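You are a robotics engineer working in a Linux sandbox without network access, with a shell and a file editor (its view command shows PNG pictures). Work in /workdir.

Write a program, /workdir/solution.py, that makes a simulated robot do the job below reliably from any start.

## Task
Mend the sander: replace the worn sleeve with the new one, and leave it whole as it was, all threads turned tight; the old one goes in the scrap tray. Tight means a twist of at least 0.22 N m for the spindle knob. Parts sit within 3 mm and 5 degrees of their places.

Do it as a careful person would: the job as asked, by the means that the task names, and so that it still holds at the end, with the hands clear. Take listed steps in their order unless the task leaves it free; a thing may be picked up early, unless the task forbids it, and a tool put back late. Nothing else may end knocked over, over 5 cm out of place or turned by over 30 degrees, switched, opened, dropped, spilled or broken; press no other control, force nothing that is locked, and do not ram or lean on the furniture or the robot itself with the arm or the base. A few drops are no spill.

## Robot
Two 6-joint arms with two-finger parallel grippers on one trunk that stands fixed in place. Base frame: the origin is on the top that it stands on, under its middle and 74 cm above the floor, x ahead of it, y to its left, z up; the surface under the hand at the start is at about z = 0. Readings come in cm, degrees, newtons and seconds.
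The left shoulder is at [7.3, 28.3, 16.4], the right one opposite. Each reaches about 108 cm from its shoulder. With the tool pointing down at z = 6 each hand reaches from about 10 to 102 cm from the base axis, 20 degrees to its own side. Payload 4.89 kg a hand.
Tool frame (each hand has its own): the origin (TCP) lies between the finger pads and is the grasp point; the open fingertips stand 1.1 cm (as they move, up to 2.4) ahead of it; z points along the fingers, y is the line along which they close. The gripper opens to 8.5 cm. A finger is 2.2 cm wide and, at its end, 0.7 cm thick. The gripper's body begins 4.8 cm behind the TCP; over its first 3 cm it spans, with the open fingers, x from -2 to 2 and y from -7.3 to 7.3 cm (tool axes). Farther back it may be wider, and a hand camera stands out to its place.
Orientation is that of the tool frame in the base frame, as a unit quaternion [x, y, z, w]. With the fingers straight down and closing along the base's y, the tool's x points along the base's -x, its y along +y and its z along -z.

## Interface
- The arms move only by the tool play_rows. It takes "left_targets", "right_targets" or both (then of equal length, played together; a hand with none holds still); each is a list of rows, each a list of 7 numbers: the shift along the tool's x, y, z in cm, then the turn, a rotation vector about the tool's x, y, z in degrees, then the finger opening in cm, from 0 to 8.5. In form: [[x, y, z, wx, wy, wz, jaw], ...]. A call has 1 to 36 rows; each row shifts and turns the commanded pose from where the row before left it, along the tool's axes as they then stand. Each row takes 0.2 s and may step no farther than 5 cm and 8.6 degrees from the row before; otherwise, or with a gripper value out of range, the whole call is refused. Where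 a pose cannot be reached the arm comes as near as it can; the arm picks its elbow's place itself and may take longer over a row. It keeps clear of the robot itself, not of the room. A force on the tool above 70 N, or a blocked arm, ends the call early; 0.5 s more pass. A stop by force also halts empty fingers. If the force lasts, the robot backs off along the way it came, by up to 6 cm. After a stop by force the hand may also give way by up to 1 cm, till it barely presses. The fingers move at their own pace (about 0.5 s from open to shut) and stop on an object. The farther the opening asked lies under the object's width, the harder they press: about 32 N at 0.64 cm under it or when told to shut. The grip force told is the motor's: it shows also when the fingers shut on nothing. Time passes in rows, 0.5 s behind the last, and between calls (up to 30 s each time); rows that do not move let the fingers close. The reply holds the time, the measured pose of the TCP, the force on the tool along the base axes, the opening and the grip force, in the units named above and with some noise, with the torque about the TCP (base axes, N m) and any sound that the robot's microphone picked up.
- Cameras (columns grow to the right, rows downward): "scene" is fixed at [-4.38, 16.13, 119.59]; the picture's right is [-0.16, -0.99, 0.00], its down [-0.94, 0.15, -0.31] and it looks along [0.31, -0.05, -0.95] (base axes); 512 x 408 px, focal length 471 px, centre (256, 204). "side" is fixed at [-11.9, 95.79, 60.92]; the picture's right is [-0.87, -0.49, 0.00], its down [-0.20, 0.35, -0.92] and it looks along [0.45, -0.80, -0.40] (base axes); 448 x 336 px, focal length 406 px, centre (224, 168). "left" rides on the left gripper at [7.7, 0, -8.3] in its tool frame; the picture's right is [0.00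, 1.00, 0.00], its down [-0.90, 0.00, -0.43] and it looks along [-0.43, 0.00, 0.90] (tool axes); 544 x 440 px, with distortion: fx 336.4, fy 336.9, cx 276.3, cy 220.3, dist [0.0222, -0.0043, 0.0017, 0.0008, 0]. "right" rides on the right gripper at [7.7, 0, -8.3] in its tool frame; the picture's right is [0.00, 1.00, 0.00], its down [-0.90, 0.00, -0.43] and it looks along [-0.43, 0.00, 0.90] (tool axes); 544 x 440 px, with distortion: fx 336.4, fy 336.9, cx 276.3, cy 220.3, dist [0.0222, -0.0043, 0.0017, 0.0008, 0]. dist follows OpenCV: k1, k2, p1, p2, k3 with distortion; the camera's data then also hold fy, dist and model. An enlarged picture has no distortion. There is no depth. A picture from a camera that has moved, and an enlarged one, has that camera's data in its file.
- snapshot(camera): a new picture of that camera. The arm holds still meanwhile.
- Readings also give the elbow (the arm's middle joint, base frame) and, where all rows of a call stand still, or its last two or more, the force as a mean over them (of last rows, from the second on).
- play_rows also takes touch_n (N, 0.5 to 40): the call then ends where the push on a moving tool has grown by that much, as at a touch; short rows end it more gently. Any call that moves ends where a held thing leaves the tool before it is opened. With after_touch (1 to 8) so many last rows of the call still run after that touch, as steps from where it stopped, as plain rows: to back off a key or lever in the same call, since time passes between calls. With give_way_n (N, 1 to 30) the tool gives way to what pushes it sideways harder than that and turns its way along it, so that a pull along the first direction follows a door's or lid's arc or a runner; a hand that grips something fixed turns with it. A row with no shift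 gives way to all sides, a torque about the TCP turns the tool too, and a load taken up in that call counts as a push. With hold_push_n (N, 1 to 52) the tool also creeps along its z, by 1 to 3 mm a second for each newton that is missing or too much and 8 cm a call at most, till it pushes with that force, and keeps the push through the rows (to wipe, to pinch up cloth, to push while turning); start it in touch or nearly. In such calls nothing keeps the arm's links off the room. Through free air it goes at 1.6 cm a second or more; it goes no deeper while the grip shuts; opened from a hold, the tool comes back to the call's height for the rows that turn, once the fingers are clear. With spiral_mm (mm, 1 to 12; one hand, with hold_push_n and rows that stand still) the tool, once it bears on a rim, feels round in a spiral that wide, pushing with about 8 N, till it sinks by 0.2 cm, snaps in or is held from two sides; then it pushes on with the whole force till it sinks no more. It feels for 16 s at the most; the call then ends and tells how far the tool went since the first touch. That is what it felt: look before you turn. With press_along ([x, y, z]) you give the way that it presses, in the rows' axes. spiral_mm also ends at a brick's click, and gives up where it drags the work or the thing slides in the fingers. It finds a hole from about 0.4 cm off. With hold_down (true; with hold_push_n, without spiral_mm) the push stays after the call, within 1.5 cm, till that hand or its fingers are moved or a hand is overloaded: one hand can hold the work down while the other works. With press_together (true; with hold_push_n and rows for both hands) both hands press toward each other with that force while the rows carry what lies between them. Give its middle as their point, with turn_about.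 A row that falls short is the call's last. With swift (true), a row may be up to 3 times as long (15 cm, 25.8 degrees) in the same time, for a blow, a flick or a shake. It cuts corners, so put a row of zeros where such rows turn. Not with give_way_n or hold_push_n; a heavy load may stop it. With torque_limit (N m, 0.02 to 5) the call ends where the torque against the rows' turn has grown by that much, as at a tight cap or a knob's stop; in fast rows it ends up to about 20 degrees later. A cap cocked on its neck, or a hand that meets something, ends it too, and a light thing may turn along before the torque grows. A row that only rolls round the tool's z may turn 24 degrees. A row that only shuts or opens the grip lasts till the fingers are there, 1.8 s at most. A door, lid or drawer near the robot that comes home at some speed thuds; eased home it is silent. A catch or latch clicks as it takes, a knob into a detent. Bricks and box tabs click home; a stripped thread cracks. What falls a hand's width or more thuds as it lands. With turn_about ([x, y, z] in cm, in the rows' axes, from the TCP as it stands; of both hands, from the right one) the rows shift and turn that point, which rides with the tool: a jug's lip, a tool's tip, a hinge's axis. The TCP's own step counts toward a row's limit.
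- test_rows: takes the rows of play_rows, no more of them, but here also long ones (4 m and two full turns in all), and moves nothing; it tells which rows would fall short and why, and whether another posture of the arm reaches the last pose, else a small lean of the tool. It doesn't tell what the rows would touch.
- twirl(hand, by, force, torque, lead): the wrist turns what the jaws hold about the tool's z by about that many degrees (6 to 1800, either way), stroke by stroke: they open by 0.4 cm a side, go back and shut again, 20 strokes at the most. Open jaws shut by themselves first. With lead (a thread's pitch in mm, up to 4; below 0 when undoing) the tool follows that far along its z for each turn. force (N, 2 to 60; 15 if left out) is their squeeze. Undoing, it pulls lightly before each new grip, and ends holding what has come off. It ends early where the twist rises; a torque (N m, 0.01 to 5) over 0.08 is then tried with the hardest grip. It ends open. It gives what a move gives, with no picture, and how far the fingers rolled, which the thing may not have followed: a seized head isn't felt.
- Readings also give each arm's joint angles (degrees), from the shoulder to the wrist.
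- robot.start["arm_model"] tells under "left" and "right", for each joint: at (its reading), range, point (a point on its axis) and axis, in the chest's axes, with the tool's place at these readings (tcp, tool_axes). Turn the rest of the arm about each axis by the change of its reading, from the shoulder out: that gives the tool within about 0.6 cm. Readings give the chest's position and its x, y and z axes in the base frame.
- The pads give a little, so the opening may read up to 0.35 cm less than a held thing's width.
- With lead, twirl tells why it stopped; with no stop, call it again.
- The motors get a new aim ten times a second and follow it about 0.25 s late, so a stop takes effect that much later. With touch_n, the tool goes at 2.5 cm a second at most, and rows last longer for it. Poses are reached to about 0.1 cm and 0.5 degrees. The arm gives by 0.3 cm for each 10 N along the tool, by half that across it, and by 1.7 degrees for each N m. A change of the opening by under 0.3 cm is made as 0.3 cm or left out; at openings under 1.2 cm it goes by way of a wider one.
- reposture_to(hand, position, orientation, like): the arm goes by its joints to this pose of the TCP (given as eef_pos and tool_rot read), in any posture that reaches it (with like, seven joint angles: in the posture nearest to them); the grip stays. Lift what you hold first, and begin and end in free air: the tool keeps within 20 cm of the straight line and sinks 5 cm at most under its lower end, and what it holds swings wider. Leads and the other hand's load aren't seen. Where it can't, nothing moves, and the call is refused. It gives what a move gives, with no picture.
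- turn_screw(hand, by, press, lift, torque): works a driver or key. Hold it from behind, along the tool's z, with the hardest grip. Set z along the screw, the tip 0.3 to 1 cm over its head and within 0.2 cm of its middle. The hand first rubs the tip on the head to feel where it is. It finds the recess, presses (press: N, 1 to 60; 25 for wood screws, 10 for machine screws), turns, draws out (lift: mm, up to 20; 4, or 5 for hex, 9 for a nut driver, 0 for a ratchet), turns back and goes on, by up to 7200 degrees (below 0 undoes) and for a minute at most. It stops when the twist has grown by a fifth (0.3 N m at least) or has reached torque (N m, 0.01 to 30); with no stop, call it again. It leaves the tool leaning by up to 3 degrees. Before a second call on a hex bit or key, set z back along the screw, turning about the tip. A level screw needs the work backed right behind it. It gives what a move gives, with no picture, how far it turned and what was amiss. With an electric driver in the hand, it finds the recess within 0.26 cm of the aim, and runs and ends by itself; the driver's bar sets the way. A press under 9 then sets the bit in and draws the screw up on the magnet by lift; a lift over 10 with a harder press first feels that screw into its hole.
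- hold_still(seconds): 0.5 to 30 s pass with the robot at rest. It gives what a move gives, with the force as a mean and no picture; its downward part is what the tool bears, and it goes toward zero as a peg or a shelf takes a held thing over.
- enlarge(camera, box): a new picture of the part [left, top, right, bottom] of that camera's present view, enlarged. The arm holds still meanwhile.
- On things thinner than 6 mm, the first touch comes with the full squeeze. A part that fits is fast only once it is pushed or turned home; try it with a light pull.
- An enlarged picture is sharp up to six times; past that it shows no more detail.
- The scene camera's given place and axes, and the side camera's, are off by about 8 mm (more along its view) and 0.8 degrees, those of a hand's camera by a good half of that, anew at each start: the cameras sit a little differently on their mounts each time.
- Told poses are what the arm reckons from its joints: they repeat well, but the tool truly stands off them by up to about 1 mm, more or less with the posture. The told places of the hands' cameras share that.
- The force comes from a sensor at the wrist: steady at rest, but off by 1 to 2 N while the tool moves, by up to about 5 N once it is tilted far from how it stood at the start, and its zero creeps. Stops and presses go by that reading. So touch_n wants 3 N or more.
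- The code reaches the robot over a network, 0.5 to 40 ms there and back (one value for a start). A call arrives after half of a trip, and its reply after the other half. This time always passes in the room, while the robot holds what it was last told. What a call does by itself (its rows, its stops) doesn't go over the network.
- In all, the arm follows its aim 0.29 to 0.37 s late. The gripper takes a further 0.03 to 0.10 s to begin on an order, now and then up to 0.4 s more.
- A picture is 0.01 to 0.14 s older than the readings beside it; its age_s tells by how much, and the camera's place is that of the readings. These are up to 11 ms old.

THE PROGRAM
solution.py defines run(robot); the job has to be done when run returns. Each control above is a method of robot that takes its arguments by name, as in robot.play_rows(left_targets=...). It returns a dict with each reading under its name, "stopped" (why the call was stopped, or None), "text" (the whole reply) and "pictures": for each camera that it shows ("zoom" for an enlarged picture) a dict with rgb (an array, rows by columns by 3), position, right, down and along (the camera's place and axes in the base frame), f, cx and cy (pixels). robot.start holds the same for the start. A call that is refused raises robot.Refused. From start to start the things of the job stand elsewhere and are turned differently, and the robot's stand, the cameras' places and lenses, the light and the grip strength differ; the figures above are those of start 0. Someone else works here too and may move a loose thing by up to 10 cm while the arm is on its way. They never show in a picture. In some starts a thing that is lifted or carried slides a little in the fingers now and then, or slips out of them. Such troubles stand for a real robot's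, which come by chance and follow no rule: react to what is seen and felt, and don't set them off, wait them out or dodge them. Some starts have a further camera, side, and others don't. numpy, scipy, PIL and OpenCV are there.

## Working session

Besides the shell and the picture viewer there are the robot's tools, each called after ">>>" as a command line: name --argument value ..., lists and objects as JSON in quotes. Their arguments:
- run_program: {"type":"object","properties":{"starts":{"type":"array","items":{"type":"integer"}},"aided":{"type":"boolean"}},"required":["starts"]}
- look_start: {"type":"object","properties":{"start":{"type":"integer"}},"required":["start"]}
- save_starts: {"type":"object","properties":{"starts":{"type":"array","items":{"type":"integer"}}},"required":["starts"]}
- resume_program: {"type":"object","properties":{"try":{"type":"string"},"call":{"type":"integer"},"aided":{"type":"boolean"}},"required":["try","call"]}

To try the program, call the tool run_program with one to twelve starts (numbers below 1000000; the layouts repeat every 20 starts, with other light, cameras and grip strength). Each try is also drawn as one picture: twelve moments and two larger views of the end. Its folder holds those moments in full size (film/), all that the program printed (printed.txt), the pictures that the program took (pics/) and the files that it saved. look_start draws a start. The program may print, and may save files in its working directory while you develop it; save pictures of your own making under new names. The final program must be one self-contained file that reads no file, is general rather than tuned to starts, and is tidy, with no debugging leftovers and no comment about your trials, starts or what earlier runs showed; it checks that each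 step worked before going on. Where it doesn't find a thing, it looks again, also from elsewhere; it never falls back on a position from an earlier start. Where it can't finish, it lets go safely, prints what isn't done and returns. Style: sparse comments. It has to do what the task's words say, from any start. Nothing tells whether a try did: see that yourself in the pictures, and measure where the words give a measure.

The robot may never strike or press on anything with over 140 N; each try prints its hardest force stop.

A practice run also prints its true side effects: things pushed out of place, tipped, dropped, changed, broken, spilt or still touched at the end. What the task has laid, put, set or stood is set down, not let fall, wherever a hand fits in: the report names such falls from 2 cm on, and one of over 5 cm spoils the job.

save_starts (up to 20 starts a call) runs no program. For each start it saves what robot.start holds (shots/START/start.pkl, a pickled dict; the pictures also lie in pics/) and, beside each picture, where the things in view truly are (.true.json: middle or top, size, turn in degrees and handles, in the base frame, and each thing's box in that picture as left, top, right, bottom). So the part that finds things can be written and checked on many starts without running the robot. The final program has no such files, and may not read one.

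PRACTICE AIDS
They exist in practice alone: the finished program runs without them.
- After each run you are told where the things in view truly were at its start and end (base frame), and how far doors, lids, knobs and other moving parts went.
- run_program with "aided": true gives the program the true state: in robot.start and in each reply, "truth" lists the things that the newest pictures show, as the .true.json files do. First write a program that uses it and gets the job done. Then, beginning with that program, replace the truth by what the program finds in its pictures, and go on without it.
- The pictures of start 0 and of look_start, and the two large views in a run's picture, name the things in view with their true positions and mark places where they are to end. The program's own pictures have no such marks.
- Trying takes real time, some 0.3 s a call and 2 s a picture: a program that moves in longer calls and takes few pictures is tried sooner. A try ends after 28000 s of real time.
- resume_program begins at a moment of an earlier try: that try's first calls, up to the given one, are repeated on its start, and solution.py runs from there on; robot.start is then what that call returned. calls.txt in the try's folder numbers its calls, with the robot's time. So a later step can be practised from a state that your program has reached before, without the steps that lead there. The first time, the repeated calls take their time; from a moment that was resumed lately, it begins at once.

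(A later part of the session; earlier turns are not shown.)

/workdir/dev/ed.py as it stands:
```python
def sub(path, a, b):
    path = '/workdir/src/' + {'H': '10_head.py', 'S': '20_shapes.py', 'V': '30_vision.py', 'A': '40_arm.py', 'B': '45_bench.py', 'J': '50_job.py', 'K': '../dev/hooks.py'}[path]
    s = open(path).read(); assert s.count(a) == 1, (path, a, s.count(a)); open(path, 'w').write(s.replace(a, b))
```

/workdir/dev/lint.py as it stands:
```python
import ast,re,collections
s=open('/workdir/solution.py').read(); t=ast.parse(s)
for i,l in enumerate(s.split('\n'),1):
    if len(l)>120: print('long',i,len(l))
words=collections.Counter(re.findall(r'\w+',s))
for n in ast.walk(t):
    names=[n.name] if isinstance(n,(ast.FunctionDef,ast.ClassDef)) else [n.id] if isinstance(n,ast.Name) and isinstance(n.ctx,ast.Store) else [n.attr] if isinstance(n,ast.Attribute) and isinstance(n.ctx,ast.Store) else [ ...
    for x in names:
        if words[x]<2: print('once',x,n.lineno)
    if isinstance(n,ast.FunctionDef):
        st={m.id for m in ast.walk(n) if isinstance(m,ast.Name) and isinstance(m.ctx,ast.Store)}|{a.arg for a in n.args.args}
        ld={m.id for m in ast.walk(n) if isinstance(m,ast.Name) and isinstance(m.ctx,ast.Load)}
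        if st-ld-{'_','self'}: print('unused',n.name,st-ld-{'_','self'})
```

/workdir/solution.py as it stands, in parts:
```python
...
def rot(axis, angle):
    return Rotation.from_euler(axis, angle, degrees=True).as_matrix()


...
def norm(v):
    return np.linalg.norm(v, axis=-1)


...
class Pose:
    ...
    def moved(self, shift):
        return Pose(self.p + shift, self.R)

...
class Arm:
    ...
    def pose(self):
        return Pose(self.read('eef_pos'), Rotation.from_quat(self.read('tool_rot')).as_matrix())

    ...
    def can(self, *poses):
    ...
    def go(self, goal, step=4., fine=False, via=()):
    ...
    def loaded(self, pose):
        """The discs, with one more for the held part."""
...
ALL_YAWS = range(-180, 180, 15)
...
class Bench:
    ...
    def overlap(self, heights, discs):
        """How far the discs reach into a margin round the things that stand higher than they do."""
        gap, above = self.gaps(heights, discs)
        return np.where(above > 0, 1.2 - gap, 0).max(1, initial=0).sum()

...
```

View /workdir/runs/044_start42/film.png

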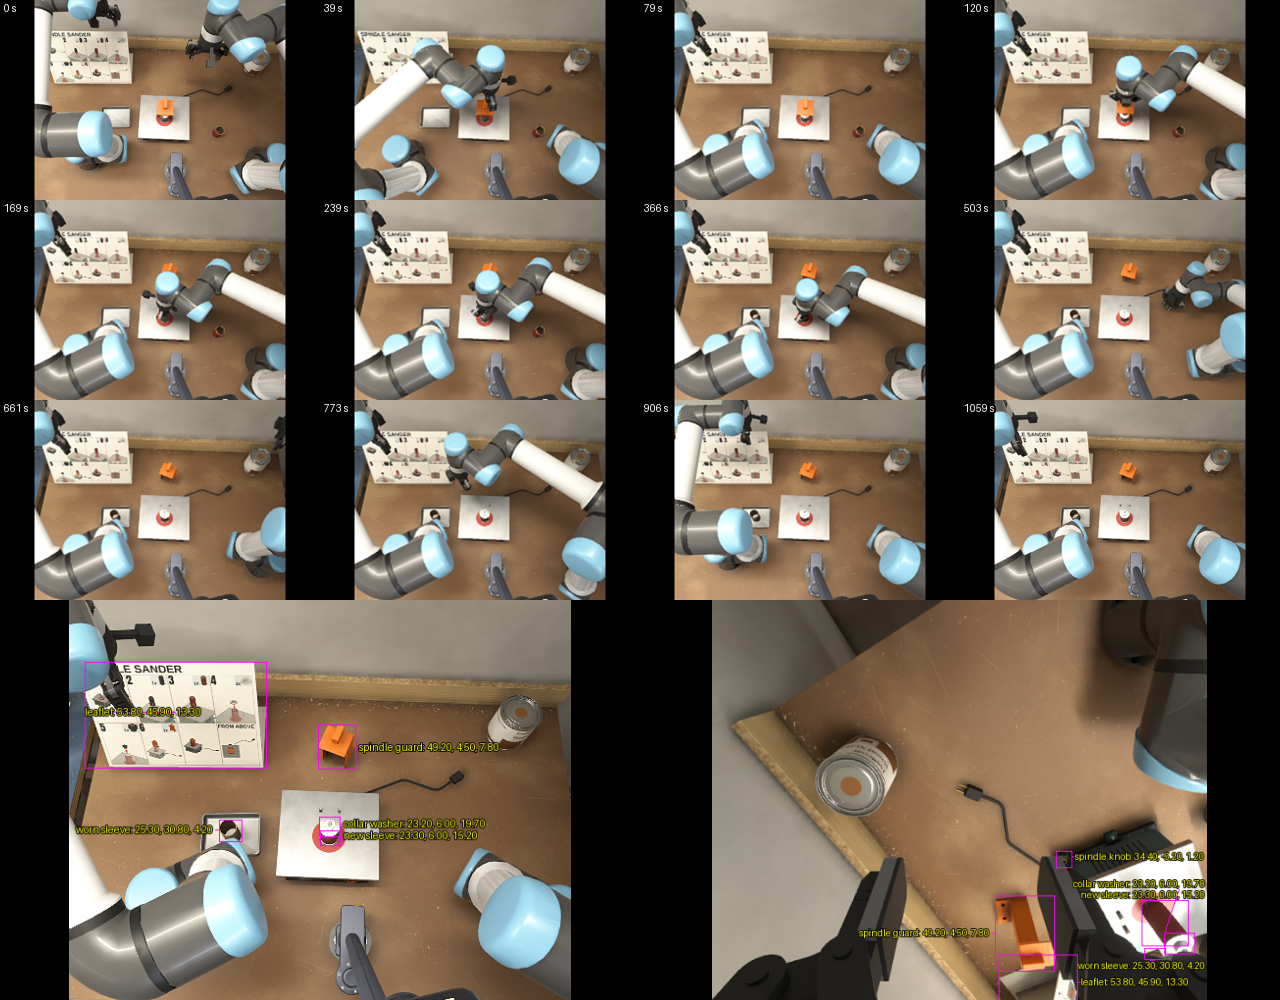

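```bash
cd /workdir; PYTHONPATH=dev python3 - <<'E'
from ed import sub
sub('J', """            poses = [start.moved(far * rot('z', yaw)[:, 0]) for far in range(1, 6) for yaw in ALL_YAWS]
            goal = min([start, *poses],
                       key=lambda pose: self.bench.overlap(heights, arm.loaded(pose)) + .1 * norm(pose.p - start.p))
            if goal is not start and arm.can(goal):
                arm.go(goal, step=1)
""", """            poses = [start, *(start.moved(far * rot('z', yaw)[:, 0]) for far in range(1, 6) for yaw in ALL_YAWS)]
            poses.sort(key=lambda pose: self.bench.overlap(heights, arm.loaded(pose)) + .1 * norm(pose.p - start.p))
            arm.go(next(pose for pose in poses if pose is start or arm.can(pose)), step=1)
""")
E
./build.sh; python3 dev/lint.py; awk 'length>120' solution.py | wc -l; grep -n "open(\|truth\|pickle\|import " solution.py; cat src/30_vision.py
```

```text
1552 solution.py
once run 1538
once __call__ 43
once __matmul__ 46
0
2:import contextlib
3:import copy
4:import itertools
5:from collections import namedtuple
7:import cv2
8:import numpy as np
9:from scipy.spatial import ConvexHull
10:from scipy.spatial.transform import Rotation


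# ---------------------------------------------------------------- vision

BENCH_CHROMA = np.array([.22, .27])


def chroma(rgb):
    log = np.log(cv2.GaussianBlur(rgb, (0, 0), .7) + 4)
    return log[..., 0] - log[..., 1], log[..., 1] - log[..., 2]


def colour_cast(rgb):
    """The camera's cast, from the bench: the most deeply coloured of the large surfaces."""
    off = np.dstack(chroma(rgb[:len(rgb) * 3 // 5].astype(np.float32))).reshape(-1, 2) - BENCH_CHROMA
    cast = np.percentile(off[(off.sum(1) < .6) & (np.abs(off @ [1, -1]) < .25)], 88, axis=0)
    for _ in range(3):
        depth, tint = (off - cast) @ [1, 1], (off - cast) @ [1, -1]
        cast = np.median(off[(depth > -.2) & (depth < .3) & (np.abs(tint) < .1)], 0)
    return cast


def fingertip(opening):
    return 2.45 - 1.25 * (opening / 8.5) ** 2.4


def finger_blocks(opening):
    half, tip = opening / 2, fingertip(opening)
    pad = block([-1.2, 1.2], [half - .08, half + .85], [tip, tip - 4.1])
    link = np.r_[block([-1, 1], [half + .3, half + 1.5], [tip - .6]),
                 block([-1.5, 1.5], [half + .2, half + 2.3], [tip - 4.1]),
                 block([-2.1, 2.1], [half * .8, 6.5], [-6])]
    return [b * [1, side, 1] for b in (pad, link) for side in (1, -1)]


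def told_pose(picture):
    axes = np.c_[picture['right'], picture['down'], picture['along']]
    return Pose(picture['position'], Rotation.from_matrix(axes).as_matrix())


class View:
    """A hand camera's picture, with the camera's true mount and cast allowed for."""

    def __init__(self, picture, camera, tool, opening):
        self.camera, self.tool, self.mount = camera, tool, None
        self.told = told_pose(picture)
        self.f = float(picture['f'])
        self.centre = np.array([picture['cx'], picture['cy']]) - .5
        rgb = picture['rgb']
        if picture.get('dist') is not None:
            given, plain = (np.array([[self.f, 0, self.centre[0]], [0, fy, self.centre[1]], [0, 0, 1]])
                            for fy in (picture['fy'], self.f))
            maps = cv2.initUndistortRectifyMap(given, np.array(picture['dist'], float), None, plain,
                                               rgb.shape[1::-1], cv2.CV_32FC1)
            rgb = cv2.remap(rgb, *maps, cv2.INTER_CUBIC, borderMode=cv2.BORDER_REPLICATE)
        self.rgb = rgb.astype(np.float32)
        self.size = np.array(rgb.shape[1::-1])
        x, y = chroma(self.rgb)
        x, y = x - float(camera.cast[0]), y - float(camera.cast[1])
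        light = np.log(self.rgb.mean(2) + 8)
        grey = ramp(x + y, .27, .12)
        # Glare pales the guard, so the brighter a spot is, the less colour it needs to count as orange.
        vivid = ramp(x + y + .23 * np.log(self.rgb[..., 0] + 4), 1.73, 1.89)
        self.tones = {
            'light': light,
            'grey': grey,
            'any': np.log(self.rgb + 12),
            'orange': vivid * ramp(x, .12, .2) * ramp(x - y, .34, .2),
            'red': ramp(x - y, .1, .4) * ramp(x + y, .1, .3),
            'brass': light + .7 * ramp(y - x, .1, .5),
            'bench': (1 - grey) * (1 - vivid) * ramp(np.abs(y - x - .03), .18, .11),
        }
        self.clear = np.ones(light.shape, np.uint8)
        for points in finger_blocks(opening):
            self.paint(self.clear, tool(points), 0)

    @property
    def eye(self):
        if self.mount is not self.camera.mount:
            self.mount, self.placed = self.camera.mount, self.told @ self.camera.mount
        return self.placed

    def project(self, points):
        q = self.eye.inv(points)
        return self.f * q[..., :2] / np.maximum(q[..., 2:], .5) + self.centre

    def on_level(self, pixel, z):
        ray = self.eye.R @ np.r_[(pixel - self.centre) / self.f, 1]
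        return self.eye.p + ray * (z - self.eye.p[2]) / min(ray[2], -.05)

    def paint(self, image, points, value):
        hull = cv2.convexHull(np.clip(self.project(points) * 8, -1e5, 1e5).round().astype(np.int32))
        cv2.fillConvexPoly(image, hull, value, shift=3)

    def without(self, points):
        """The same view, blind where these points' hull lies."""
        view = copy.copy(self)
        view.clear = self.clear.copy()
        view.paint(view.clear, points, 0)
        return view

    def within(self, points):
        view = self.without(points)
        view.clear ^= self.clear
        return view

    def sees(self, pixels, margin=2):
        inside = ((pixels >= margin) & (pixels < self.size - 1 - margin)).all(-1)
        u, v = np.moveaxis(np.clip(pixels, 0, self.size - 1).round().astype(int), -1, 0)
        return inside & (self.clear[v, u] > 0)

    def sample(self, image, pixels):
        return cv2.remap(image, pixels.astype(np.float32), None, cv2.INTER_LINEAR,
                         borderMode=cv2.BORDER_REPLICATE)


class Camera:
    def __init__(self, rgb):
        self.mount, self.cast = Pose(), colour_cast(rgb)


def along_loop(view, pose, loop):
    """Points a few pixels apart on a closed convex edge, with their outward normals in the picture."""
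    pixels = view.project(pose(loop))
    sides = np.roll(pixels, -1, 0) - pixels
    lengths = np.minimum(norm(sides), 900) + 1e-6
    ends = np.cumsum(lengths)
    s = (np.arange(max(12, int(ends[-1] / 4))) + .5)
    s *= ends[-1] / len(s)
    i = np.searchsorted(ends, s)
    points = loop[i] + (np.roll(loop, -1, 0) - loop)[i] * (1 - (ends[i] - s) / lengths[i])[:, None]
    normals = sides[i] @ [[0, -1], [1, 0]] / (norm(sides[i])[:, None] + 1e-9)
    return points, normals * np.sign(np.sum(pixels[:, 0] * sides[:, 1] - pixels[:, 1] * sides[:, 0]))


def expected_edges(view, shape, pose):
    eye = pose.inv(view.eye.p)
    edges = []
    for solid in shape.solids:
        hull = cv2.convexHull(view.project(pose(solid.points)).astype(np.float32), returnPoints=False)
        edges.append((solid.points[hull[:, 0]], shape.tone, 1, True))
    for mark in shape.marks:
        if abs(eye[2] - mark.points[0, 2]) > .3 * norm(eye - mark.points[0]):
            edges.append((mark.points, mark.tone, mark.sign, False))
    for index, (loop, tone, sign, outline) in enumerate(edges):
        if len(loop) < 3:
            continue
        points, normals = along_loop(view, pose, loop)
        keep = view.sees(view.project(pose(points)))
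        for other, solid in enumerate(shape.hiders):
            keep &= ~solid.crossed(points, eye, outline, grazing=outline and other < index)
        if keep.any():
            yield pose(points[keep]), normals[keep], tone, sign


def edge_count(views, shape, pose):
    return sum(len(points) for view in views for points, *_ in expected_edges(view, shape, pose))


def find_edges(view, points, normals, tone, sign, reach):
    """For each point, how far along its normal the edge lies (pixels), and how clear it is."""
    steps = np.arange(-reach - 3, reach + 3.1, .5)
    pixels = view.project(points)[:, None] + steps[:, None] * normals[:, None]
    level = view.sample(view.tones[tone], pixels)
    step = (level[:, :-8] + level[:, 2:-6] - level[:, 6:-2] - level[:, 8:]) / 2
    step = (norm(step) / 2 if step.ndim == 3 else step * sign) * view.sees(pixels[:, 4:-4], 0)
    rows = np.arange(len(points))
    score = step
    if reach <= 3:
        colour = view.sample(view.rgb, pixels)
        score = norm(colour[:, 3:-5] - colour[:, 5:-3]) * (step > .25 * step.max(1, keepdims=True))
    best = 2 + np.argmax((score * np.exp(-.5 * (steps[4:-4] / reach) ** 2))[:, 2:-2], 1)
    a, b, c = (score[rows, best + k] for k in (-1, 0, 1))
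    shift = np.clip((c - a) / np.maximum(2 * (2 * b - a - c), 1e-6), -.5, .5)
    strength = np.max([step[rows, best + k] for k in (-2, 0, 2)], 0)
    return steps[best + 4] + .5 * shift, ramp(strength, .04, .25)


def fit(views, shapes, pose, slack, reaches=(12, 8, 5, 3, 2, 2), axes=np.eye(3), mount_slack=(0,) * 6):
    """Move the shapes till their edges lie on those in the views; also the camera, given mount_slack.

    slack: the likely error of the pose along and about the axes. Gives the pose and the share of edges met.
    """
    spread = np.r_[slack, mount_slack] * np.tile(np.repeat([1, np.pi / 180], 3), 2)
    x, support = np.zeros(12), 0.
    camera = views[0].camera
    for reach in reaches:
        found = []
        for view, shape in itertools.product(views, shapes):
            eye = view.eye
            for points, normals, tone, sign in expected_edges(view, shape, pose):
                off, weight = find_edges(view, points, normals, tone, sign, reach)
                q = eye.inv(points)
                g = np.c_[normals, -np.sum(normals * q[:, :2], 1) / q[:, 2]] * view.f / q[:, 2:]
                world = g @ eye.R.T
                found.append(np.c_[world @ axes, np.cross(points - pose.p, world) @ axes,
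                                   -g, -np.cross(q, g), off, weight])
        found = np.concatenate(found) if found else np.zeros((0, 14))
        if len(found) < 10:
            return pose, 0.
        J, off, weight = found[:, :12] * spread, found[:, 12], found[:, 13]
        d = np.zeros(12)
        for scale in np.geomspace(reach, max(.4, reach / 8), 6):
            w = weight / (1 + ((off - J @ d) / scale) ** 2) ** 2 / (9 * scale ** 2)
            d = np.linalg.solve(J.T * w @ J + np.eye(12), J.T @ (w * off) - x)
        support = np.mean(weight * (np.abs(off - J @ d) < 1.2))
        x, d = x + d, d * spread
        pose = Pose(pose.p + axes @ d[:3], turned(axes @ d[3:6]) @ pose.R)
        camera.mount = camera.mount @ Pose(d[6:9], turned(d[9:]))
    return pose, support


def resting(shape, R, xy, level):
    """The pose in which the shape, turned by R, has its middle over xy and rests on that level."""
    return Pose(at(xy - (R @ shape.middle)[:2], level - (shape.points @ R[2]).min()), R)


def drawn(view, shape, pose):
    image = np.zeros_like(view.clear)
    for points in shape.blob:
        view.paint(image, pose(points), 1)
    for loop in shape.holes:
        a, b, c = pose(loop[:3])
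        if np.cross(b - a, c - b) @ (view.eye.p - a) > 0:
            view.paint(image, pose(loop), 0)
    return image


def centroid(image):
    m = cv2.moments(image, True)
    return np.array([m['m10'], m['m01']]) / max(m['m00'], 1), m['m00']


def match_blob(view, shape, blob, R, level):
    """Lay the resting shape over a patch of its tone; gives the overlap and the pose."""
    centre, area = centroid(blob)
    height = resting(shape, R, np.zeros(2), level)(shape.middle)[2]
    aim = centre
    for _ in range(3):
        pose = resting(shape, R, view.on_level(aim, height)[:2], level)
        whole = drawn(view, shape, pose)
        image = whole & view.clear
        middle, size = centroid(image)
        if not .25 * area < size < 4 * area:
            return 0, pose
        aim = aim + centre - middle
    shared = cv2.countNonZero(image & blob)
    return shared / (area + size - shared) * min(1, 1.5 * size / cv2.countNonZero(whole)), pose


def by_colour(view, shape, turns, level):
    """Poses at which the shape may rest on that level, with their overlap; a few for each patch of its tone."""
    mask = (view.tones[shape.tone] > .5).astype(np.uint8) & view.clear
    mask = cv2.morphologyEx(mask, cv2.MORPH_CLOSE, np.ones((3, 3), np.uint8))
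    mask = cv2.morphologyEx(mask, cv2.MORPH_OPEN, cv2.getStructuringElement(cv2.MORPH_ELLIPSE, (5, 5)))
    count, labels, stats, centres = cv2.connectedComponentsWithStats(mask)
    found = []
    for k in range(1, count):
        span = shape.size * view.f / view.eye.inv(view.on_level(centres[k], level + 2))[2]
        if not max(50, .03 * span ** 2) < stats[k, cv2.CC_STAT_AREA] < 2 * span ** 2:
            continue
        blob = (labels == k).astype(np.uint8)
        matches = sorted((match_blob(view, shape, blob, R, level) for R in turns), key=lambda m: -m[0])
        found += [m for m in matches[:4] if m[0] > max(.35, matches[0][0] - .12)]
    return found


def edge_field(view, blur):
    """The picture's edges as vectors at twice their normal's angle, each edge of about the same weight."""
    level = cv2.GaussianBlur(view.tones['any'], (0, 0), 1)
    gx, gy = (cv2.Sobel(level, -1, *way, scale=1 / 8) for way in ((1, 0), (0, 1)))
    field = np.dstack([(gx * gx - gy * gy).mean(2), (2 * gx * gy).mean(2)])
    size = norm(field)
    field *= (ramp(np.sqrt(size), .012, .05) * view.clear / (size + 1e-9))[..., None]
    return cv2.GaussianBlur(field, (0, 0), blur)


def by_edges(view, shape, turns, level):
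    """Poses at which the shape, resting on that level, would explain edges in the picture, with a score."""
    centre = view.on_level(view.centre * [1, .7], level)
    scale = view.f / view.eye.inv(centre)[2]
    field = edge_field(view, .15 * scale)
    steps = np.arange(-44, 44, .4)
    shifts = block(steps, steps, [0])
    pixels = view.project(centre + shifts + shape.middle[2] * UP)
    busy = cv2.blur(norm(field), (int(5 * scale),) * 2)
    near = (view.sample(busy, pixels.reshape(len(steps), -1, 2)).ravel() > .1) & view.sees(pixels)
    shifts = shifts[near & (norm(centre + shifts - view.eye.p) < 1.6 * (view.eye.p[2] - level))][:30000]
    plain = copy.copy(view)
    plain.clear = np.ones_like(view.clear)
    found = []
    for R in turns if len(shifts) else ():
        pose = resting(shape, R, centre[:2], level)
        points, normals = (np.concatenate(group) for group in list(zip(*expected_edges(plain, shape, pose)))[:2])
        some = slice(None, None, 1 + len(points) // 40)
        u, v = normals[some].T
        met = view.sample(field, view.project(points[some] + shifts[:, None]))
        score = (met[..., 0] @ (u * u - v * v) + met[..., 1] @ (2 * u * v)) / len(u)
        for _ in range(3):
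            best = shifts[score.argmax()]
            found.append((score.max(), pose.moved(best)))
            score[norm(shifts - best) < 2] = -1
    return [(score, pose) for score, pose in found if score > .2]
```

```bash
cd /workdir; cp solution.py dev/clean_0045.py; md5sum solution.py
```

```text
c2f89b26a4f109fba0ac829819eaecba  solution.py
```

>>> run_program --starts '[120,121,122,123,124,125,126,127,128,129]' --aided false

```text
start 120: the program ran to its end; ended at 569 s after 479 calls; force stops 0; side effects: none; picture: runs/045_start120/film.png
truly, at the start (base frame, cm): new sleeve middle [27.1, -17.9, 3.8], turned -77.0 degrees; collar washer middle [23.2, 6.0, 19.7], turned -90.0 degrees; spindle guard middle [25.9, 6.0, 19.0], turned -90.0 degrees; spindle knob middle [23.2, 6.0, 21.6], turned -90.0 degrees; worn sleeve middle [23.2, 6.0, 15.2], turned -90.0 degrees; scrap top [25.2, 31.0, 0.4], turned -87.0 degrees; leaflet middle [55.3, 41.1, 13.3], turned -85.0 degrees
truly, at the end (base frame, cm): new sleeve middle [23.2, 6.0, 15.2], turned -48.0 degrees; collar washer middle [23.2, 5.9, 19.7], turned -97.0 degrees; spindle guard middle [25.9, 5.9, 19.0], turned -90.0 degrees; spindle knob middle [23.2, 6.0, 21.6], turned -33.0 degrees; worn sleeve middle [25.3, 31.0, 4.2], turned -54.0 degrees; leaflet middle [55.3, 41.1, 13.3], turned -85.0 degrees
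washer: it slipped out of the fingers; trying again
new sleeve: it has moved; trying again
The sander is mended.

start 121: the program ran to its end; ended at 595 s after 620 calls; force stops 0; side effects: none; picture: runs/045_start121/film.png
truly, at the start (base frame, cm): new sleeve middle [38.7, -21.4, 3.8], turned -102.0 degrees; collar washer middle [28.2, -4.0, 19.7], turned -90.0 degrees; spindle guard middle [30.9, -4.0, 19.0], turned -90.0 degrees; spindle knob middle [28.2, -4.0, 21.6], turned -90.0 degrees; worn sleeve middle [28.2, -4.0, 15.2], turned -90.0 degrees; scrap top [30.2, 21.0, 0.4], turned -87.0 degrees
truly, at the end (base frame, cm): new sleeve middle [28.2, -4.0, 15.2], turned -71.0 degrees; collar washer middle [28.2, -4.0, 19.7], turned -106.0 degrees; spindle guard middle [30.9, -4.0, 19.0], turned -90.0 degrees; spindle knob middle [28.2, -4.0, 21.6], turned 27.0 degrees; worn sleeve middle [30.1, 20.9, 4.2], turned -61.0 degrees; leaflet middle [52.5, 33.8, 13.3], turned -97.0 degrees
washer: it has moved; trying again
The sander is mended.

start 122: the program ran to its end; ended at 510 s after 433 calls; force stops 0; side effects: none; picture: runs/045_start122/film.png
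truly, at the start (base frame, cm): new sleeve middle [19.3, -21.0, 3.8], turned 95.0 degrees; collar washer middle [23.2, 6.0, 19.7], turned -90.0 degrees; spindle guard middle [25.9, 6.0, 19.0], turned -90.0 degrees; spindle knob middle [23.2, 6.0, 21.6], turned -90.0 degrees; worn sleeve middle [23.2, 6.0, 15.2], turned -90.0 degrees; scrap top [25.2, 31.0, 0.4], turned -87.0 degrees
truly, at the end (base frame, cm): new sleeve middle [23.2, 6.0, 15.2], turned 126.0 degrees; collar washer middle [23.2, 5.9, 19.7], turned -22.0 degrees; spindle guard middle [25.9, 6.0, 19.0], turned -90.0 degrees; spindle knob middle [23.2, 6.0, 21.6], turned 122.0 degrees; worn sleeve middle [25.3, 31.0, 4.2], turned -26.0 degrees; leaflet middle [53.8, 45.9, 13.3], turned -88.0 degrees
The sander is mended.

start 123: the program ran to its end; ended at 525 s after 452 calls; force stops 0; side effects: none; picture: runs/045_start123/film.png
truly, at the start (base frame, cm): new sleeve middle [40.6, -38.6, 3.8], turned -49.0 degrees; collar washer middle [33.2, -4.0, 19.7], turned -90.0 degrees; spindle guard middle [35.9, -4.0, 19.0], turned -90.0 degrees; spindle knob middle [33.2, -4.0, 21.6], turned -90.0 degrees; worn sleeve middle [33.2, -4.0, 15.2], turned -90.0 degrees; scrap top [35.2, 21.0, 0.4], turned -87.0 degrees; scrap tray middle [35.2, 21.0, 1.5], turned -87.0 degrees; leaflet middle [58.9, 36.4, 13.3], turned -84.0 degrees
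truly, at the end (base frame, cm): new sleeve middle [33.2, -3.9, 15.2], turned 19.0 degrees; collar washer middle [33.2, -4.0, 19.7], turned -129.0 degrees; spindle guard middle [36.0, -4.0, 19.0], turned -90.0 degrees; spindle knob middle [33.2, -4.0, 21.6], turned 90.0 degrees; worn sleeve middle [35.1, 21.0, 4.2], turned 3.0 degrees
The sander is mended.

start 124: the program ran to its end; ended at 527 s after 452 calls; force stops 0; side effects: none; picture: runs/045_start124/film.png
truly, at the start (base frame, cm): new sleeve middle [42.9, -13.6, 3.8], turned 4.0 degrees; collar washer middle [33.2, 11.0, 19.7], turned -90.0 degrees; spindle guard middle [35.9, 11.0, 19.0], turned -90.0 degrees; spindle knob middle [33.2, 11.0, 21.6], turned -90.0 degrees; worn sleeve middle [33.2, 11.0, 15.2], turned -90.0 degrees; scrap top [35.2, 36.0, 0.4], turned -87.0 degrees
truly, at the end (base frame, cm): new sleeve middle [33.2, 11.0, 15.2], turned 22.0 degrees; collar washer middle [33.2, 11.0, 19.7], turned -115.0 degrees; spindle guard middle [35.9, 11.1, 19.0], turned -91.0 degrees; spindle knob middle [33.2, 11.0, 21.6], turned 65.0 degrees; worn sleeve middle [35.3, 36.0, 4.2], turned -45.0 degrees; scrap top [35.2, 36.0, 0.4], turned -87.0 degrees
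The sander is mended.

start 125: the program ran to its end; ended at 532 s after 444 calls; force stops 0; side effects: none; picture: runs/045_start125/film.png
truly, at the start (base frame, cm): new sleeve middle [38.8, -45.2, 3.8], turned -10.0 degrees; collar washer middle [28.2, -9.0, 19.7], turned -90.0 degrees; spindle guard middle [30.9, -9.0, 19.0], turned -90.0 degrees; spindle knob middle [28.2, -9.0, 21.6], turned -90.0 degrees; worn sleeve middle [28.2, -9.0, 15.2], turned -90.0 degrees; scrap top [30.2, 16.0, 0.4], turned -87.0 degrees; leaflet middle [59.0, 30.7, 13.3], turned -98.0 degrees
truly, at the end (base frame, cm): new sleeve middle [28.2, -9.0, 15.2], turned 50.0 degrees; collar washer middle [28.3, -9.0, 19.7], turned -105.0 degrees; spindle guard middle [30.9, -9.0, 19.0], turned -91.0 degrees; spindle knob middle [28.2, -9.0, 21.6], turned 52.0 degrees; worn sleeve middle [30.1, 16.0, 4.2], turned -62.0 degrees; scrap top [30.2, 16.0, 0.4], turned -87.0 degrees
The sander is mended.

start 126: the program ran to its end; ended at 552 s after 471 calls; force stops 0; side effects: none; picture: runs/045_start126/film.png
truly, at the start (base frame, cm): new sleeve middle [43.3, -22.9, 3.8], turned -113.0 degrees; collar washer middle [33.2, -4.0, 19.7], turned -90.0 degrees; spindle guard middle [35.9, -4.0, 19.0], turned -90.0 degrees; spindle knob middle [33.2, -4.0, 21.6], turned -90.0 degrees; worn sleeve middle [33.2, -4.0, 15.2], turned -90.0 degrees; scrap top [35.2, 21.0, 0.4], turned -87.0 degrees
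truly, at the end (base frame, cm): new sleeve middle [33.2, -4.0, 15.2], turned -80.0 degrees; collar washer middle [33.2, -4.0, 19.7], turned 152.0 degrees; spindle guard middle [35.9, -4.1, 19.0], turned -90.0 degrees; spindle knob middle [33.2, -4.0, 21.6], turned 115.0 degrees; worn sleeve middle [35.2, 21.0, 4.2], turned -60.0 degrees
washer: it has moved; trying again
The sander is mended.

start 127: the program ran to its end; ended at 531 s after 448 calls; force stops 0; side effects: none; picture: runs/045_start127/film.png
truly, at the start (base frame, cm): new sleeve middle [28.6, -15.9, 3.8], turned 172.0 degrees; collar washer middle [33.2, 1.0, 19.7], turned -90.0 degrees; spindle guard middle [35.9, 1.0, 19.0], turned -90.0 degrees; spindle knob middle [33.2, 1.0, 21.6], turned -90.0 degrees; worn sleeve middle [33.2, 1.0, 15.2], turned -90.0 degrees; scrap top [35.2, 26.0, 0.4], turned -87.0 degrees; leaflet middle [62.1, 36.8, 13.3], turned -75.0 degrees
truly, at the end (base frame, cm): new sleeve middle [33.3, 1.0, 15.2], turned -175.0 degrees; collar washer middle [33.3, 1.0, 19.7], turned -130.0 degrees; spindle guard middle [36.0, 1.0, 19.0], turned -90.0 degrees; spindle knob middle [33.2, 1.0, 21.6], turned 114.0 degrees; worn sleeve middle [35.2, 25.9, 4.2], turned -42.0 degrees; scrap top [35.2, 26.0, 0.4], turned -87.0 degrees
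The sander is mended.

start 128: the program ran to its end; ended at 522 s after 455 calls; force stops 0; side effects: none; picture: runs/045_start128/film.png
truly, at the start (base frame, cm): new sleeve middle [29.9, -18.4, 3.8], turned -45.0 degrees; collar washer middle [23.2, 1.0, 19.7], turned -90.0 degrees; spindle guard middle [25.9, 1.0, 19.0], turned -90.0 degrees; spindle knob middle [23.2, 1.0, 21.6], turned -90.0 degrees; worn sleeve middle [23.2, 1.0, 15.2], turned -90.0 degrees; scrap top [25.2, 26.0, 0.4], turned -87.0 degrees
truly, at the end (base frame, cm): new sleeve middle [23.2, 1.0, 15.2], turned -13.0 degrees; collar washer middle [23.2, 1.0, 19.7], turned -24.0 degrees; spindle guard middle [25.9, 0.9, 19.0], turned -90.0 degrees; spindle knob middle [23.2, 1.0, 21.6], turned 67.0 degrees; worn sleeve middle [25.2, 26.1, 4.2], turned -41.0 degrees; leaflet middle [51.3, 30.4, 13.3], turned -80.0 degrees
The sander is mended.

start 129: the program ran to its end; ended at 529 s after 482 calls; force stops 0; side effects: none; picture: runs/045_start129/film.png
truly, at the start (base frame, cm): new sleeve middle [14.5, -22.1, 3.8], turned 127.0 degrees; collar washer middle [23.2, -4.0, 19.7], turned -90.0 degrees; spindle guard middle [25.9, -4.0, 19.0], turned -90.0 degrees; spindle knob middle [23.2, -4.0, 21.6], turned -90.0 degrees; worn sleeve middle [23.2, -4.0, 15.2], turned -90.0 degrees; scrap top [25.2, 21.0, 0.4], turned -87.0 degrees
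truly, at the end (base frame, cm): new sleeve middle [23.2, -4.0, 15.2], turned 138.0 degrees; collar washer middle [23.2, -4.0, 19.7], turned -8.0 degrees; spindle guard middle [26.0, -3.9, 19.0], turned -90.0 degrees; spindle knob middle [23.2, -4.0, 21.6], turned 67.0 degrees; worn sleeve middle [25.3, 21.0, 4.2], turned -43.0 degrees; scrap top [25.2, 21.0, 0.4], turned -87.0 degrees; leaflet middle [46.4, 27.5, 13.3], turned -92.0 degrees
washer: it slipped out of the fingers; trying again
The sander is mended.
```

```bash
cd /workdir; md5sum solution.py dev/clean_0045.py; ls runs/045_start121; head -c 600 runs/045_start121/calls.txt; echo; grep -n "torque_limit" runs/045_start121/calls.txt | tail -3 | cut -c1-300; for s in 120 121 122; do awk '{print $3}' runs/045_start$s/calls.txt | sort | uniq -c | sort -rn | head -5 | tr '\n' ' '; echo; done
```

```text
c2f89b26a4f109fba0ac829819eaecba  solution.py
c2f89b26a4f109fba0ac829819eaecba  dev/clean_0045.py
calls.txt
film
film.png
pics
printed.txt
solution.py
1 0.2 s test_rows
2 1.1 s play_rows
3 3.6 s play_rows
4 3.7 s test_rows
5 5.7 s play_rows
6 6.6 s play_rows
7 6.6 s snapshot
8 6.9 s test_rows
9 10.3 s play_rows
10 11.6 s play_rows
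11 11.6 s snapshot
12 11.8 s test_rows
13 12.7 s play_rows
14 15.9 s play_rows
15 15.9 s snapshot
16 16.1 s test_rows
17 19.4 s play_rows
18 20.2 s play_rows
19 20.3 s snapshot
20 20.4 s test_rows
21 21.3 s play_rows
22 24.6 s play_rows
23 24.6 s snapshot
24 25.1 s test_rows
25 26.2 s play_rows
26 31.6 s play_rows
27 31.7 s snapshot
28 31.9 s test_rows
29 33.9 s play_rows
30 34.0 s snapshot
31 34.1 s test_rows
32 3
    479 s 
    620 s 
    433 s 
```

View /workdir/runs/045_start121/film.png

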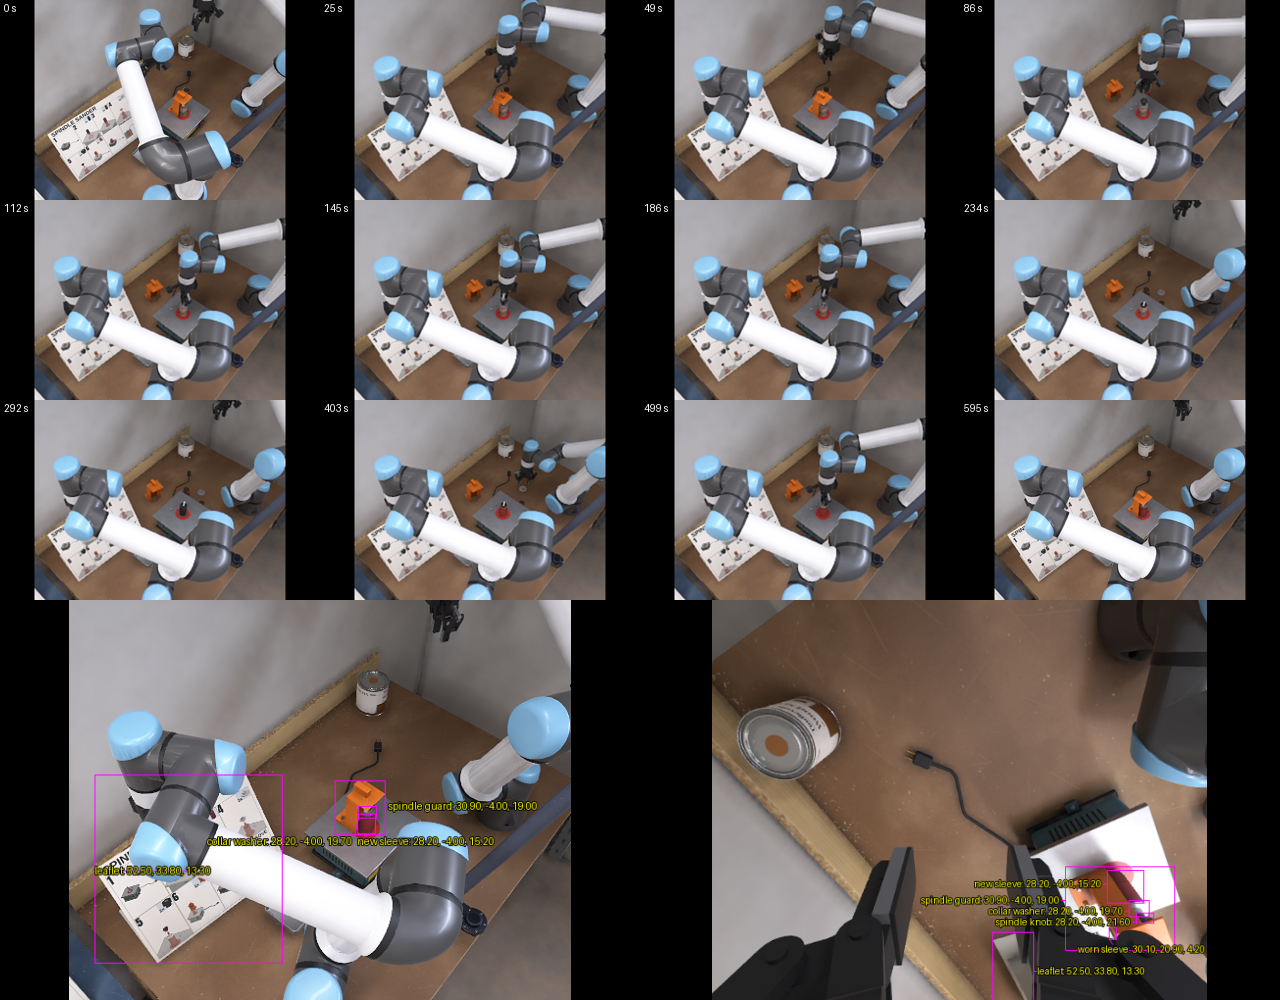

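```bash
cd /workdir; for s in 120 121 122; do awk '{print $4}' runs/045_start$s/calls.txt | sort | uniq -c | sort -rn | head -5 | tr '\n' ' '; echo; done
```

```text
    298 play_rows      62 enlarge      61 test_rows      58 snapshot 
    326 play_rows     162 test_rows      70 enlarge      62 snapshot 
    269 play_rows      58 enlarge      53 test_rows      53 snapshot 
```

>>> run_program --starts '[130,131,132,133,134,135,136,137,138,139]' --aided false

```text
start 130: the program ran to its end; ended at 509 s after 441 calls; force stops 0; side effects: none; picture: runs/046_start130/film.png
truly, at the start (base frame, cm): new sleeve middle [39.1, -28.4, 3.8], turned 163.0 degrees; collar washer middle [28.2, -4.0, 19.7], turned -90.0 degrees; spindle guard middle [30.9, -4.0, 19.0], turned -90.0 degrees; spindle knob middle [28.2, -4.0, 21.6], turned -90.0 degrees; worn sleeve middle [28.2, -4.0, 15.2], turned -90.0 degrees; scrap top [30.2, 21.0, 0.4], turned -87.0 degrees; wood stain tin middle [63.7, -53.0, 5.9], turned -54.0 degrees
truly, at the end (base frame, cm): new sleeve middle [28.1, -4.0, 15.2], turned -150.0 degrees; collar washer middle [28.2, -4.0, 19.7], turned -115.0 degrees; spindle guard middle [31.0, -4.0, 19.0], turned -90.0 degrees; spindle knob middle [28.2, -4.0, 21.6], turned 90.0 degrees; worn sleeve middle [30.3, 20.9, 4.2], turned -48.0 degrees; scrap top [30.2, 21.0, 0.4], turned -87.0 degrees; leaflet middle [55.1, 33.9, 13.3], turned -86.0 degrees
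The sander is mended.

start 131: the program ran to its end; ended at 524 s after 444 calls; force stops 0; side effects: none; picture: runs/046_start131/film.png
truly, at the start (base frame, cm): new sleeve middle [30.1, -21.1, 3.8], turned -37.0 degrees; collar washer middle [23.2, -4.0, 19.7], turned -90.0 degrees; spindle guard middle [25.9, -4.0, 19.0], turned -90.0 degrees; worn sleeve middle [23.2, -4.0, 15.2], turned -90.0 degrees; scrap top [25.2, 21.0, 0.4], turned -87.0 degrees
truly, at the end (base frame, cm): new sleeve middle [23.2, -4.0, 15.2], turned -7.0 degrees; collar washer middle [23.2, -4.1, 19.7], turned -80.0 degrees; spindle guard middle [25.9, -4.0, 19.0], turned -91.0 degrees; spindle knob middle [23.2, -4.0, 21.6], turned -131.0 degrees; worn sleeve middle [25.3, 21.1, 4.2], turned -30.0 degrees; scrap top [25.2, 21.0, 0.4], turned -87.0 degrees; leaflet middle [45.9, 28.2, 13.3], turned -92.0 degrees
The sander is mended.

start 132: the program ran to its end; ended at 507 s after 464 calls; force stops 0; side effects: none; picture: runs/046_start132/film.png
truly, at the start (base frame, cm): new sleeve middle [17.7, -19.1, 3.8], turned -76.0 degrees; collar washer middle [23.2, 1.0, 19.7], turned -90.0 degrees; spindle guard middle [25.9, 1.0, 19.0], turned -90.0 degrees; spindle knob middle [23.2, 1.0, 21.6], turned -90.0 degrees; worn sleeve middle [23.2, 1.0, 15.2], turned -90.0 degrees; scrap top [25.2, 26.0, 0.4], turned -87.0 degrees
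truly, at the end (base frame, cm): new sleeve middle [23.1, 1.0, 15.2], turned -61.0 degrees; collar washer middle [23.3, 1.0, 19.7], turned -129.0 degrees; spindle guard middle [25.9, 1.1, 19.0], turned -90.0 degrees; spindle knob middle [23.2, 1.0, 21.6], turned 115.0 degrees; worn sleeve middle [25.2, 26.0, 4.2], turned -45.0 degrees; scrap top [25.2, 26.0, 0.4], turned -87.0 degrees; leaflet middle [47.6, 35.9, 13.3], turned -81.0 degrees
The sander is mended.

start 133: the program ran to its end; ended at 530 s after 468 calls; force stops 0; side effects: none; picture: runs/046_start133/film.png
truly, at the start (base frame, cm): new sleeve middle [19.8, -20.7, 3.8], turned -130.0 degrees; collar washer middle [28.2, 6.0, 19.7], turned -90.0 degrees; spindle guard middle [30.9, 6.0, 19.0], turned -90.0 degrees; spindle knob middle [28.2, 6.0, 21.6], turned -90.0 degrees; worn sleeve middle [28.2, 6.0, 15.2], turned -90.0 degrees; scrap top [30.2, 31.0, 0.4], turned -87.0 degrees; leaflet middle [54.7, 45.0, 13.3], turned -86.0 degrees; scrap tray middle [30.2, 31.0, 1.5], turned -87.0 degrees
truly, at the end (base frame, cm): new sleeve middle [28.2, 6.0, 15.2], turned -100.0 degrees; collar washer middle [28.2, 6.0, 19.7], turned -115.0 degrees; spindle guard middle [30.9, 6.0, 19.0], turned -90.0 degrees; spindle knob middle [28.2, 6.0, 21.6], turned 113.0 degrees; worn sleeve middle [30.2, 31.1, 4.2], turned -45.0 degrees; scrap top [30.2, 31.0, 0.4], turned -87.0 degrees; leaflet middle [54.7, 45.0, 13.3], turned -86.0 degrees
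new sleeve: it has moved; trying again
The sander is mended.

start 134: the program ran to its end; ended at 502 s after 433 calls; force stops 0; side effects: none; picture: runs/046_start134/film.png
truly, at the start (base frame, cm): new sleeve middle [19.2, -14.2, 3.8], turned 52.0 degrees; collar washer middle [33.2, -4.0, 19.7], turned -90.0 degrees; spindle guard middle [35.9, -4.0, 19.0], turned -90.0 degrees; spindle knob middle [33.2, -4.0, 21.6], turned -90.0 degrees; worn sleeve middle [33.2, -4.0, 15.2], turned -90.0 degrees; scrap top [35.2, 21.0, 0.4], turned -87.0 degrees
truly, at the end (base frame, cm): new sleeve middle [33.3, -4.1, 15.2], turned 43.0 degrees; collar washer middle [33.2, -4.0, 19.7], turned -95.0 degrees; spindle guard middle [35.9, -4.0, 19.0], turned -90.0 degrees; spindle knob middle [33.2, -4.0, 21.6], turned 98.0 degrees; worn sleeve middle [35.2, 21.0, 4.2], turned 45.0 degrees; scrap top [35.2, 21.0, 0.4], turned -87.0 degrees; leaflet middle [54.0, 33.0, 13.3], turned -93.0 degrees
The sander is mended.

start 135: the program ran to its end; ended at 508 s after 458 calls; force stops 0; side effects: none; picture: runs/046_start135/film.png
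truly, at the start (base frame, cm): new sleeve middle [27.2, -11.9, 3.8], turned 53.0 degrees; collar washer middle [23.2, 6.0, 19.7], turned -90.0 degrees; spindle guard middle [25.9, 6.0, 19.0], turned -90.0 degrees; spindle knob middle [23.2, 6.0, 21.6], turned -90.0 degrees; worn sleeve middle [23.2, 6.0, 15.2], turned -90.0 degrees; scrap top [25.2, 31.0, 0.4], turned -87.0 degrees; leaflet middle [44.1, 43.1, 13.3], turned -85.0 degrees
truly, at the end (base frame, cm): new sleeve middle [23.2, 6.0, 15.2], turned 68.0 degrees; collar washer middle [23.2, 6.0, 19.7], turned 9.0 degrees; spindle guard middle [25.9, 6.0, 19.0], turned -90.0 degrees; spindle knob middle [23.2, 6.0, 21.6], turned 48.0 degrees; worn sleeve middle [25.1, 31.0, 4.2], turned -19.0 degrees; scrap top [25.2, 31.0, 0.4], turned -87.0 degrees; leaflet middle [44.1, 43.1, 13.3], turned -85.0 degrees
The sander is mended.

start 136: the program ran to its end; ended at 608 s after 565 calls; force stops 0; side effects: none; picture: runs/046_start136/film.png
truly, at the start (base frame, cm): new sleeve middle [33.7, -15.1, 3.8], turned 127.0 degrees; collar washer middle [28.2, 6.0, 19.7], turned -90.0 degrees; spindle guard middle [30.9, 6.0, 19.0], turned -90.0 degrees; spindle knob middle [28.2, 6.0, 21.6], turned -90.0 degrees; worn sleeve middle [28.2, 6.0, 15.2], turned -90.0 degrees; scrap top [30.2, 31.0, 0.4], turned -87.0 degrees; leaflet middle [57.5, 44.8, 13.3], turned -77.0 degrees
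truly, at the end (base frame, cm): new sleeve middle [28.2, 6.0, 15.2], turned 152.0 degrees; collar washer middle [28.1, 6.0, 19.7], turned 0.0 degrees; spindle guard middle [31.0, 6.0, 19.0], turned -90.0 degrees; spindle knob middle [28.2, 6.0, 21.6], turned 42.0 degrees; worn sleeve middle [30.2, 31.0, 4.2], turned -48.0 degrees; scrap top [30.2, 31.0, 0.4], turned -87.0 degrees; leaflet middle [57.5, 44.8, 13.3], turned -77.0 degrees
knob: it has moved; trying again
The sander is mended.

start 137: the program ran to its end; ended at 503 s after 466 calls; force stops 0; side effects: none; picture: runs/046_start137/film.png
truly, at the start (base frame, cm): new sleeve middle [29.3, -18.2, 3.8], turned 18.0 degrees; collar washer middle [28.2, 11.0, 19.7], turned -90.0 degrees; spindle guard middle [30.9, 11.0, 19.0], turned -90.0 degrees; spindle knob middle [28.2, 11.0, 21.6], turned -90.0 degrees; worn sleeve middle [28.2, 11.0, 15.2], turned -90.0 degrees; scrap top [30.2, 36.0, 0.4], turned -87.0 degrees; leaflet middle [55.3, 45.3, 13.3], turned -106.0 degrees; scrap tray middle [30.2, 36.0, 1.5], turned -87.0 degrees
truly, at the end (base frame, cm): new sleeve middle [28.2, 11.0, 15.2], turned 46.0 degrees; collar washer middle [28.2, 10.9, 19.7], turned -120.0 degrees; spindle guard middle [30.9, 11.0, 19.0], turned -90.0 degrees; spindle knob middle [28.2, 11.0, 21.6], turned 158.0 degrees; worn sleeve middle [30.3, 36.1, 4.2], turned -43.0 degrees; scrap top [30.2, 36.0, 0.4], turned -87.0 degrees; leaflet middle [55.3, 45.3, 13.3], turned -106.0 degrees
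The sander is mended.

start 138: the program ran to its end; ended at 539 s after 469 calls; force stops 0; side effects: none; picture: runs/046_start138/film.png
truly, at the start (base frame, cm): new sleeve middle [28.6, -13.4, 3.8], turned 141.0 degrees; collar washer middle [33.2, 11.0, 19.7], turned -90.0 degrees; spindle guard middle [35.9, 11.0, 19.0], turned -90.0 degrees; spindle knob middle [33.2, 11.0, 21.6], turned -90.0 degrees; worn sleeve middle [33.2, 11.0, 15.2], turned -90.0 degrees; scrap top [35.2, 36.0, 0.4], turned -87.0 degrees; leaflet middle [63.9, 39.9, 13.3], turned -85.0 degrees
truly, at the end (base frame, cm): new sleeve middle [33.2, 11.0, 15.2], turned 169.0 degrees; collar washer middle [33.2, 11.0, 19.7], turned 160.0 degrees; spindle guard middle [36.0, 11.0, 19.0], turned -90.0 degrees; spindle knob middle [33.2, 11.0, 21.6], turned -111.0 degrees; worn sleeve middle [35.3, 36.0, 4.2], turned -44.0 degrees; scrap top [35.2, 36.0, 0.4], turned -87.0 degrees
The sander is mended.

start 139: the program ran to its end; ended at 538 s after 454 calls; force stops 0; side effects: none; picture: runs/046_start139/film.png
truly, at the start (base frame, cm): new sleeve middle [34.7, -13.7, 3.8], turned -101.0 degrees; collar washer middle [28.2, 6.0, 19.7], turned -90.0 degrees; spindle guard middle [30.9, 6.0, 19.0], turned -90.0 degrees; spindle knob middle [28.2, 6.0, 21.6], turned -90.0 degrees; worn sleeve middle [28.2, 6.0, 15.2], turned -90.0 degrees; scrap top [30.2, 31.0, 0.4], turned -87.0 degrees; leaflet middle [55.5, 40.3, 13.3], turned -81.0 degrees
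truly, at the end (base frame, cm): new sleeve middle [28.3, 6.0, 15.2], turned -86.0 degrees; collar washer middle [28.3, 5.9, 19.7], turned -7.0 degrees; spindle guard middle [30.9, 6.0, 19.0], turned -91.0 degrees; spindle knob middle [28.2, 6.0, 21.6], turned 111.0 degrees; worn sleeve middle [30.2, 31.0, 4.2], turned -45.0 degrees; leaflet middle [55.5, 40.3, 13.3], turned -81.0 degrees
The sander is mended.
```

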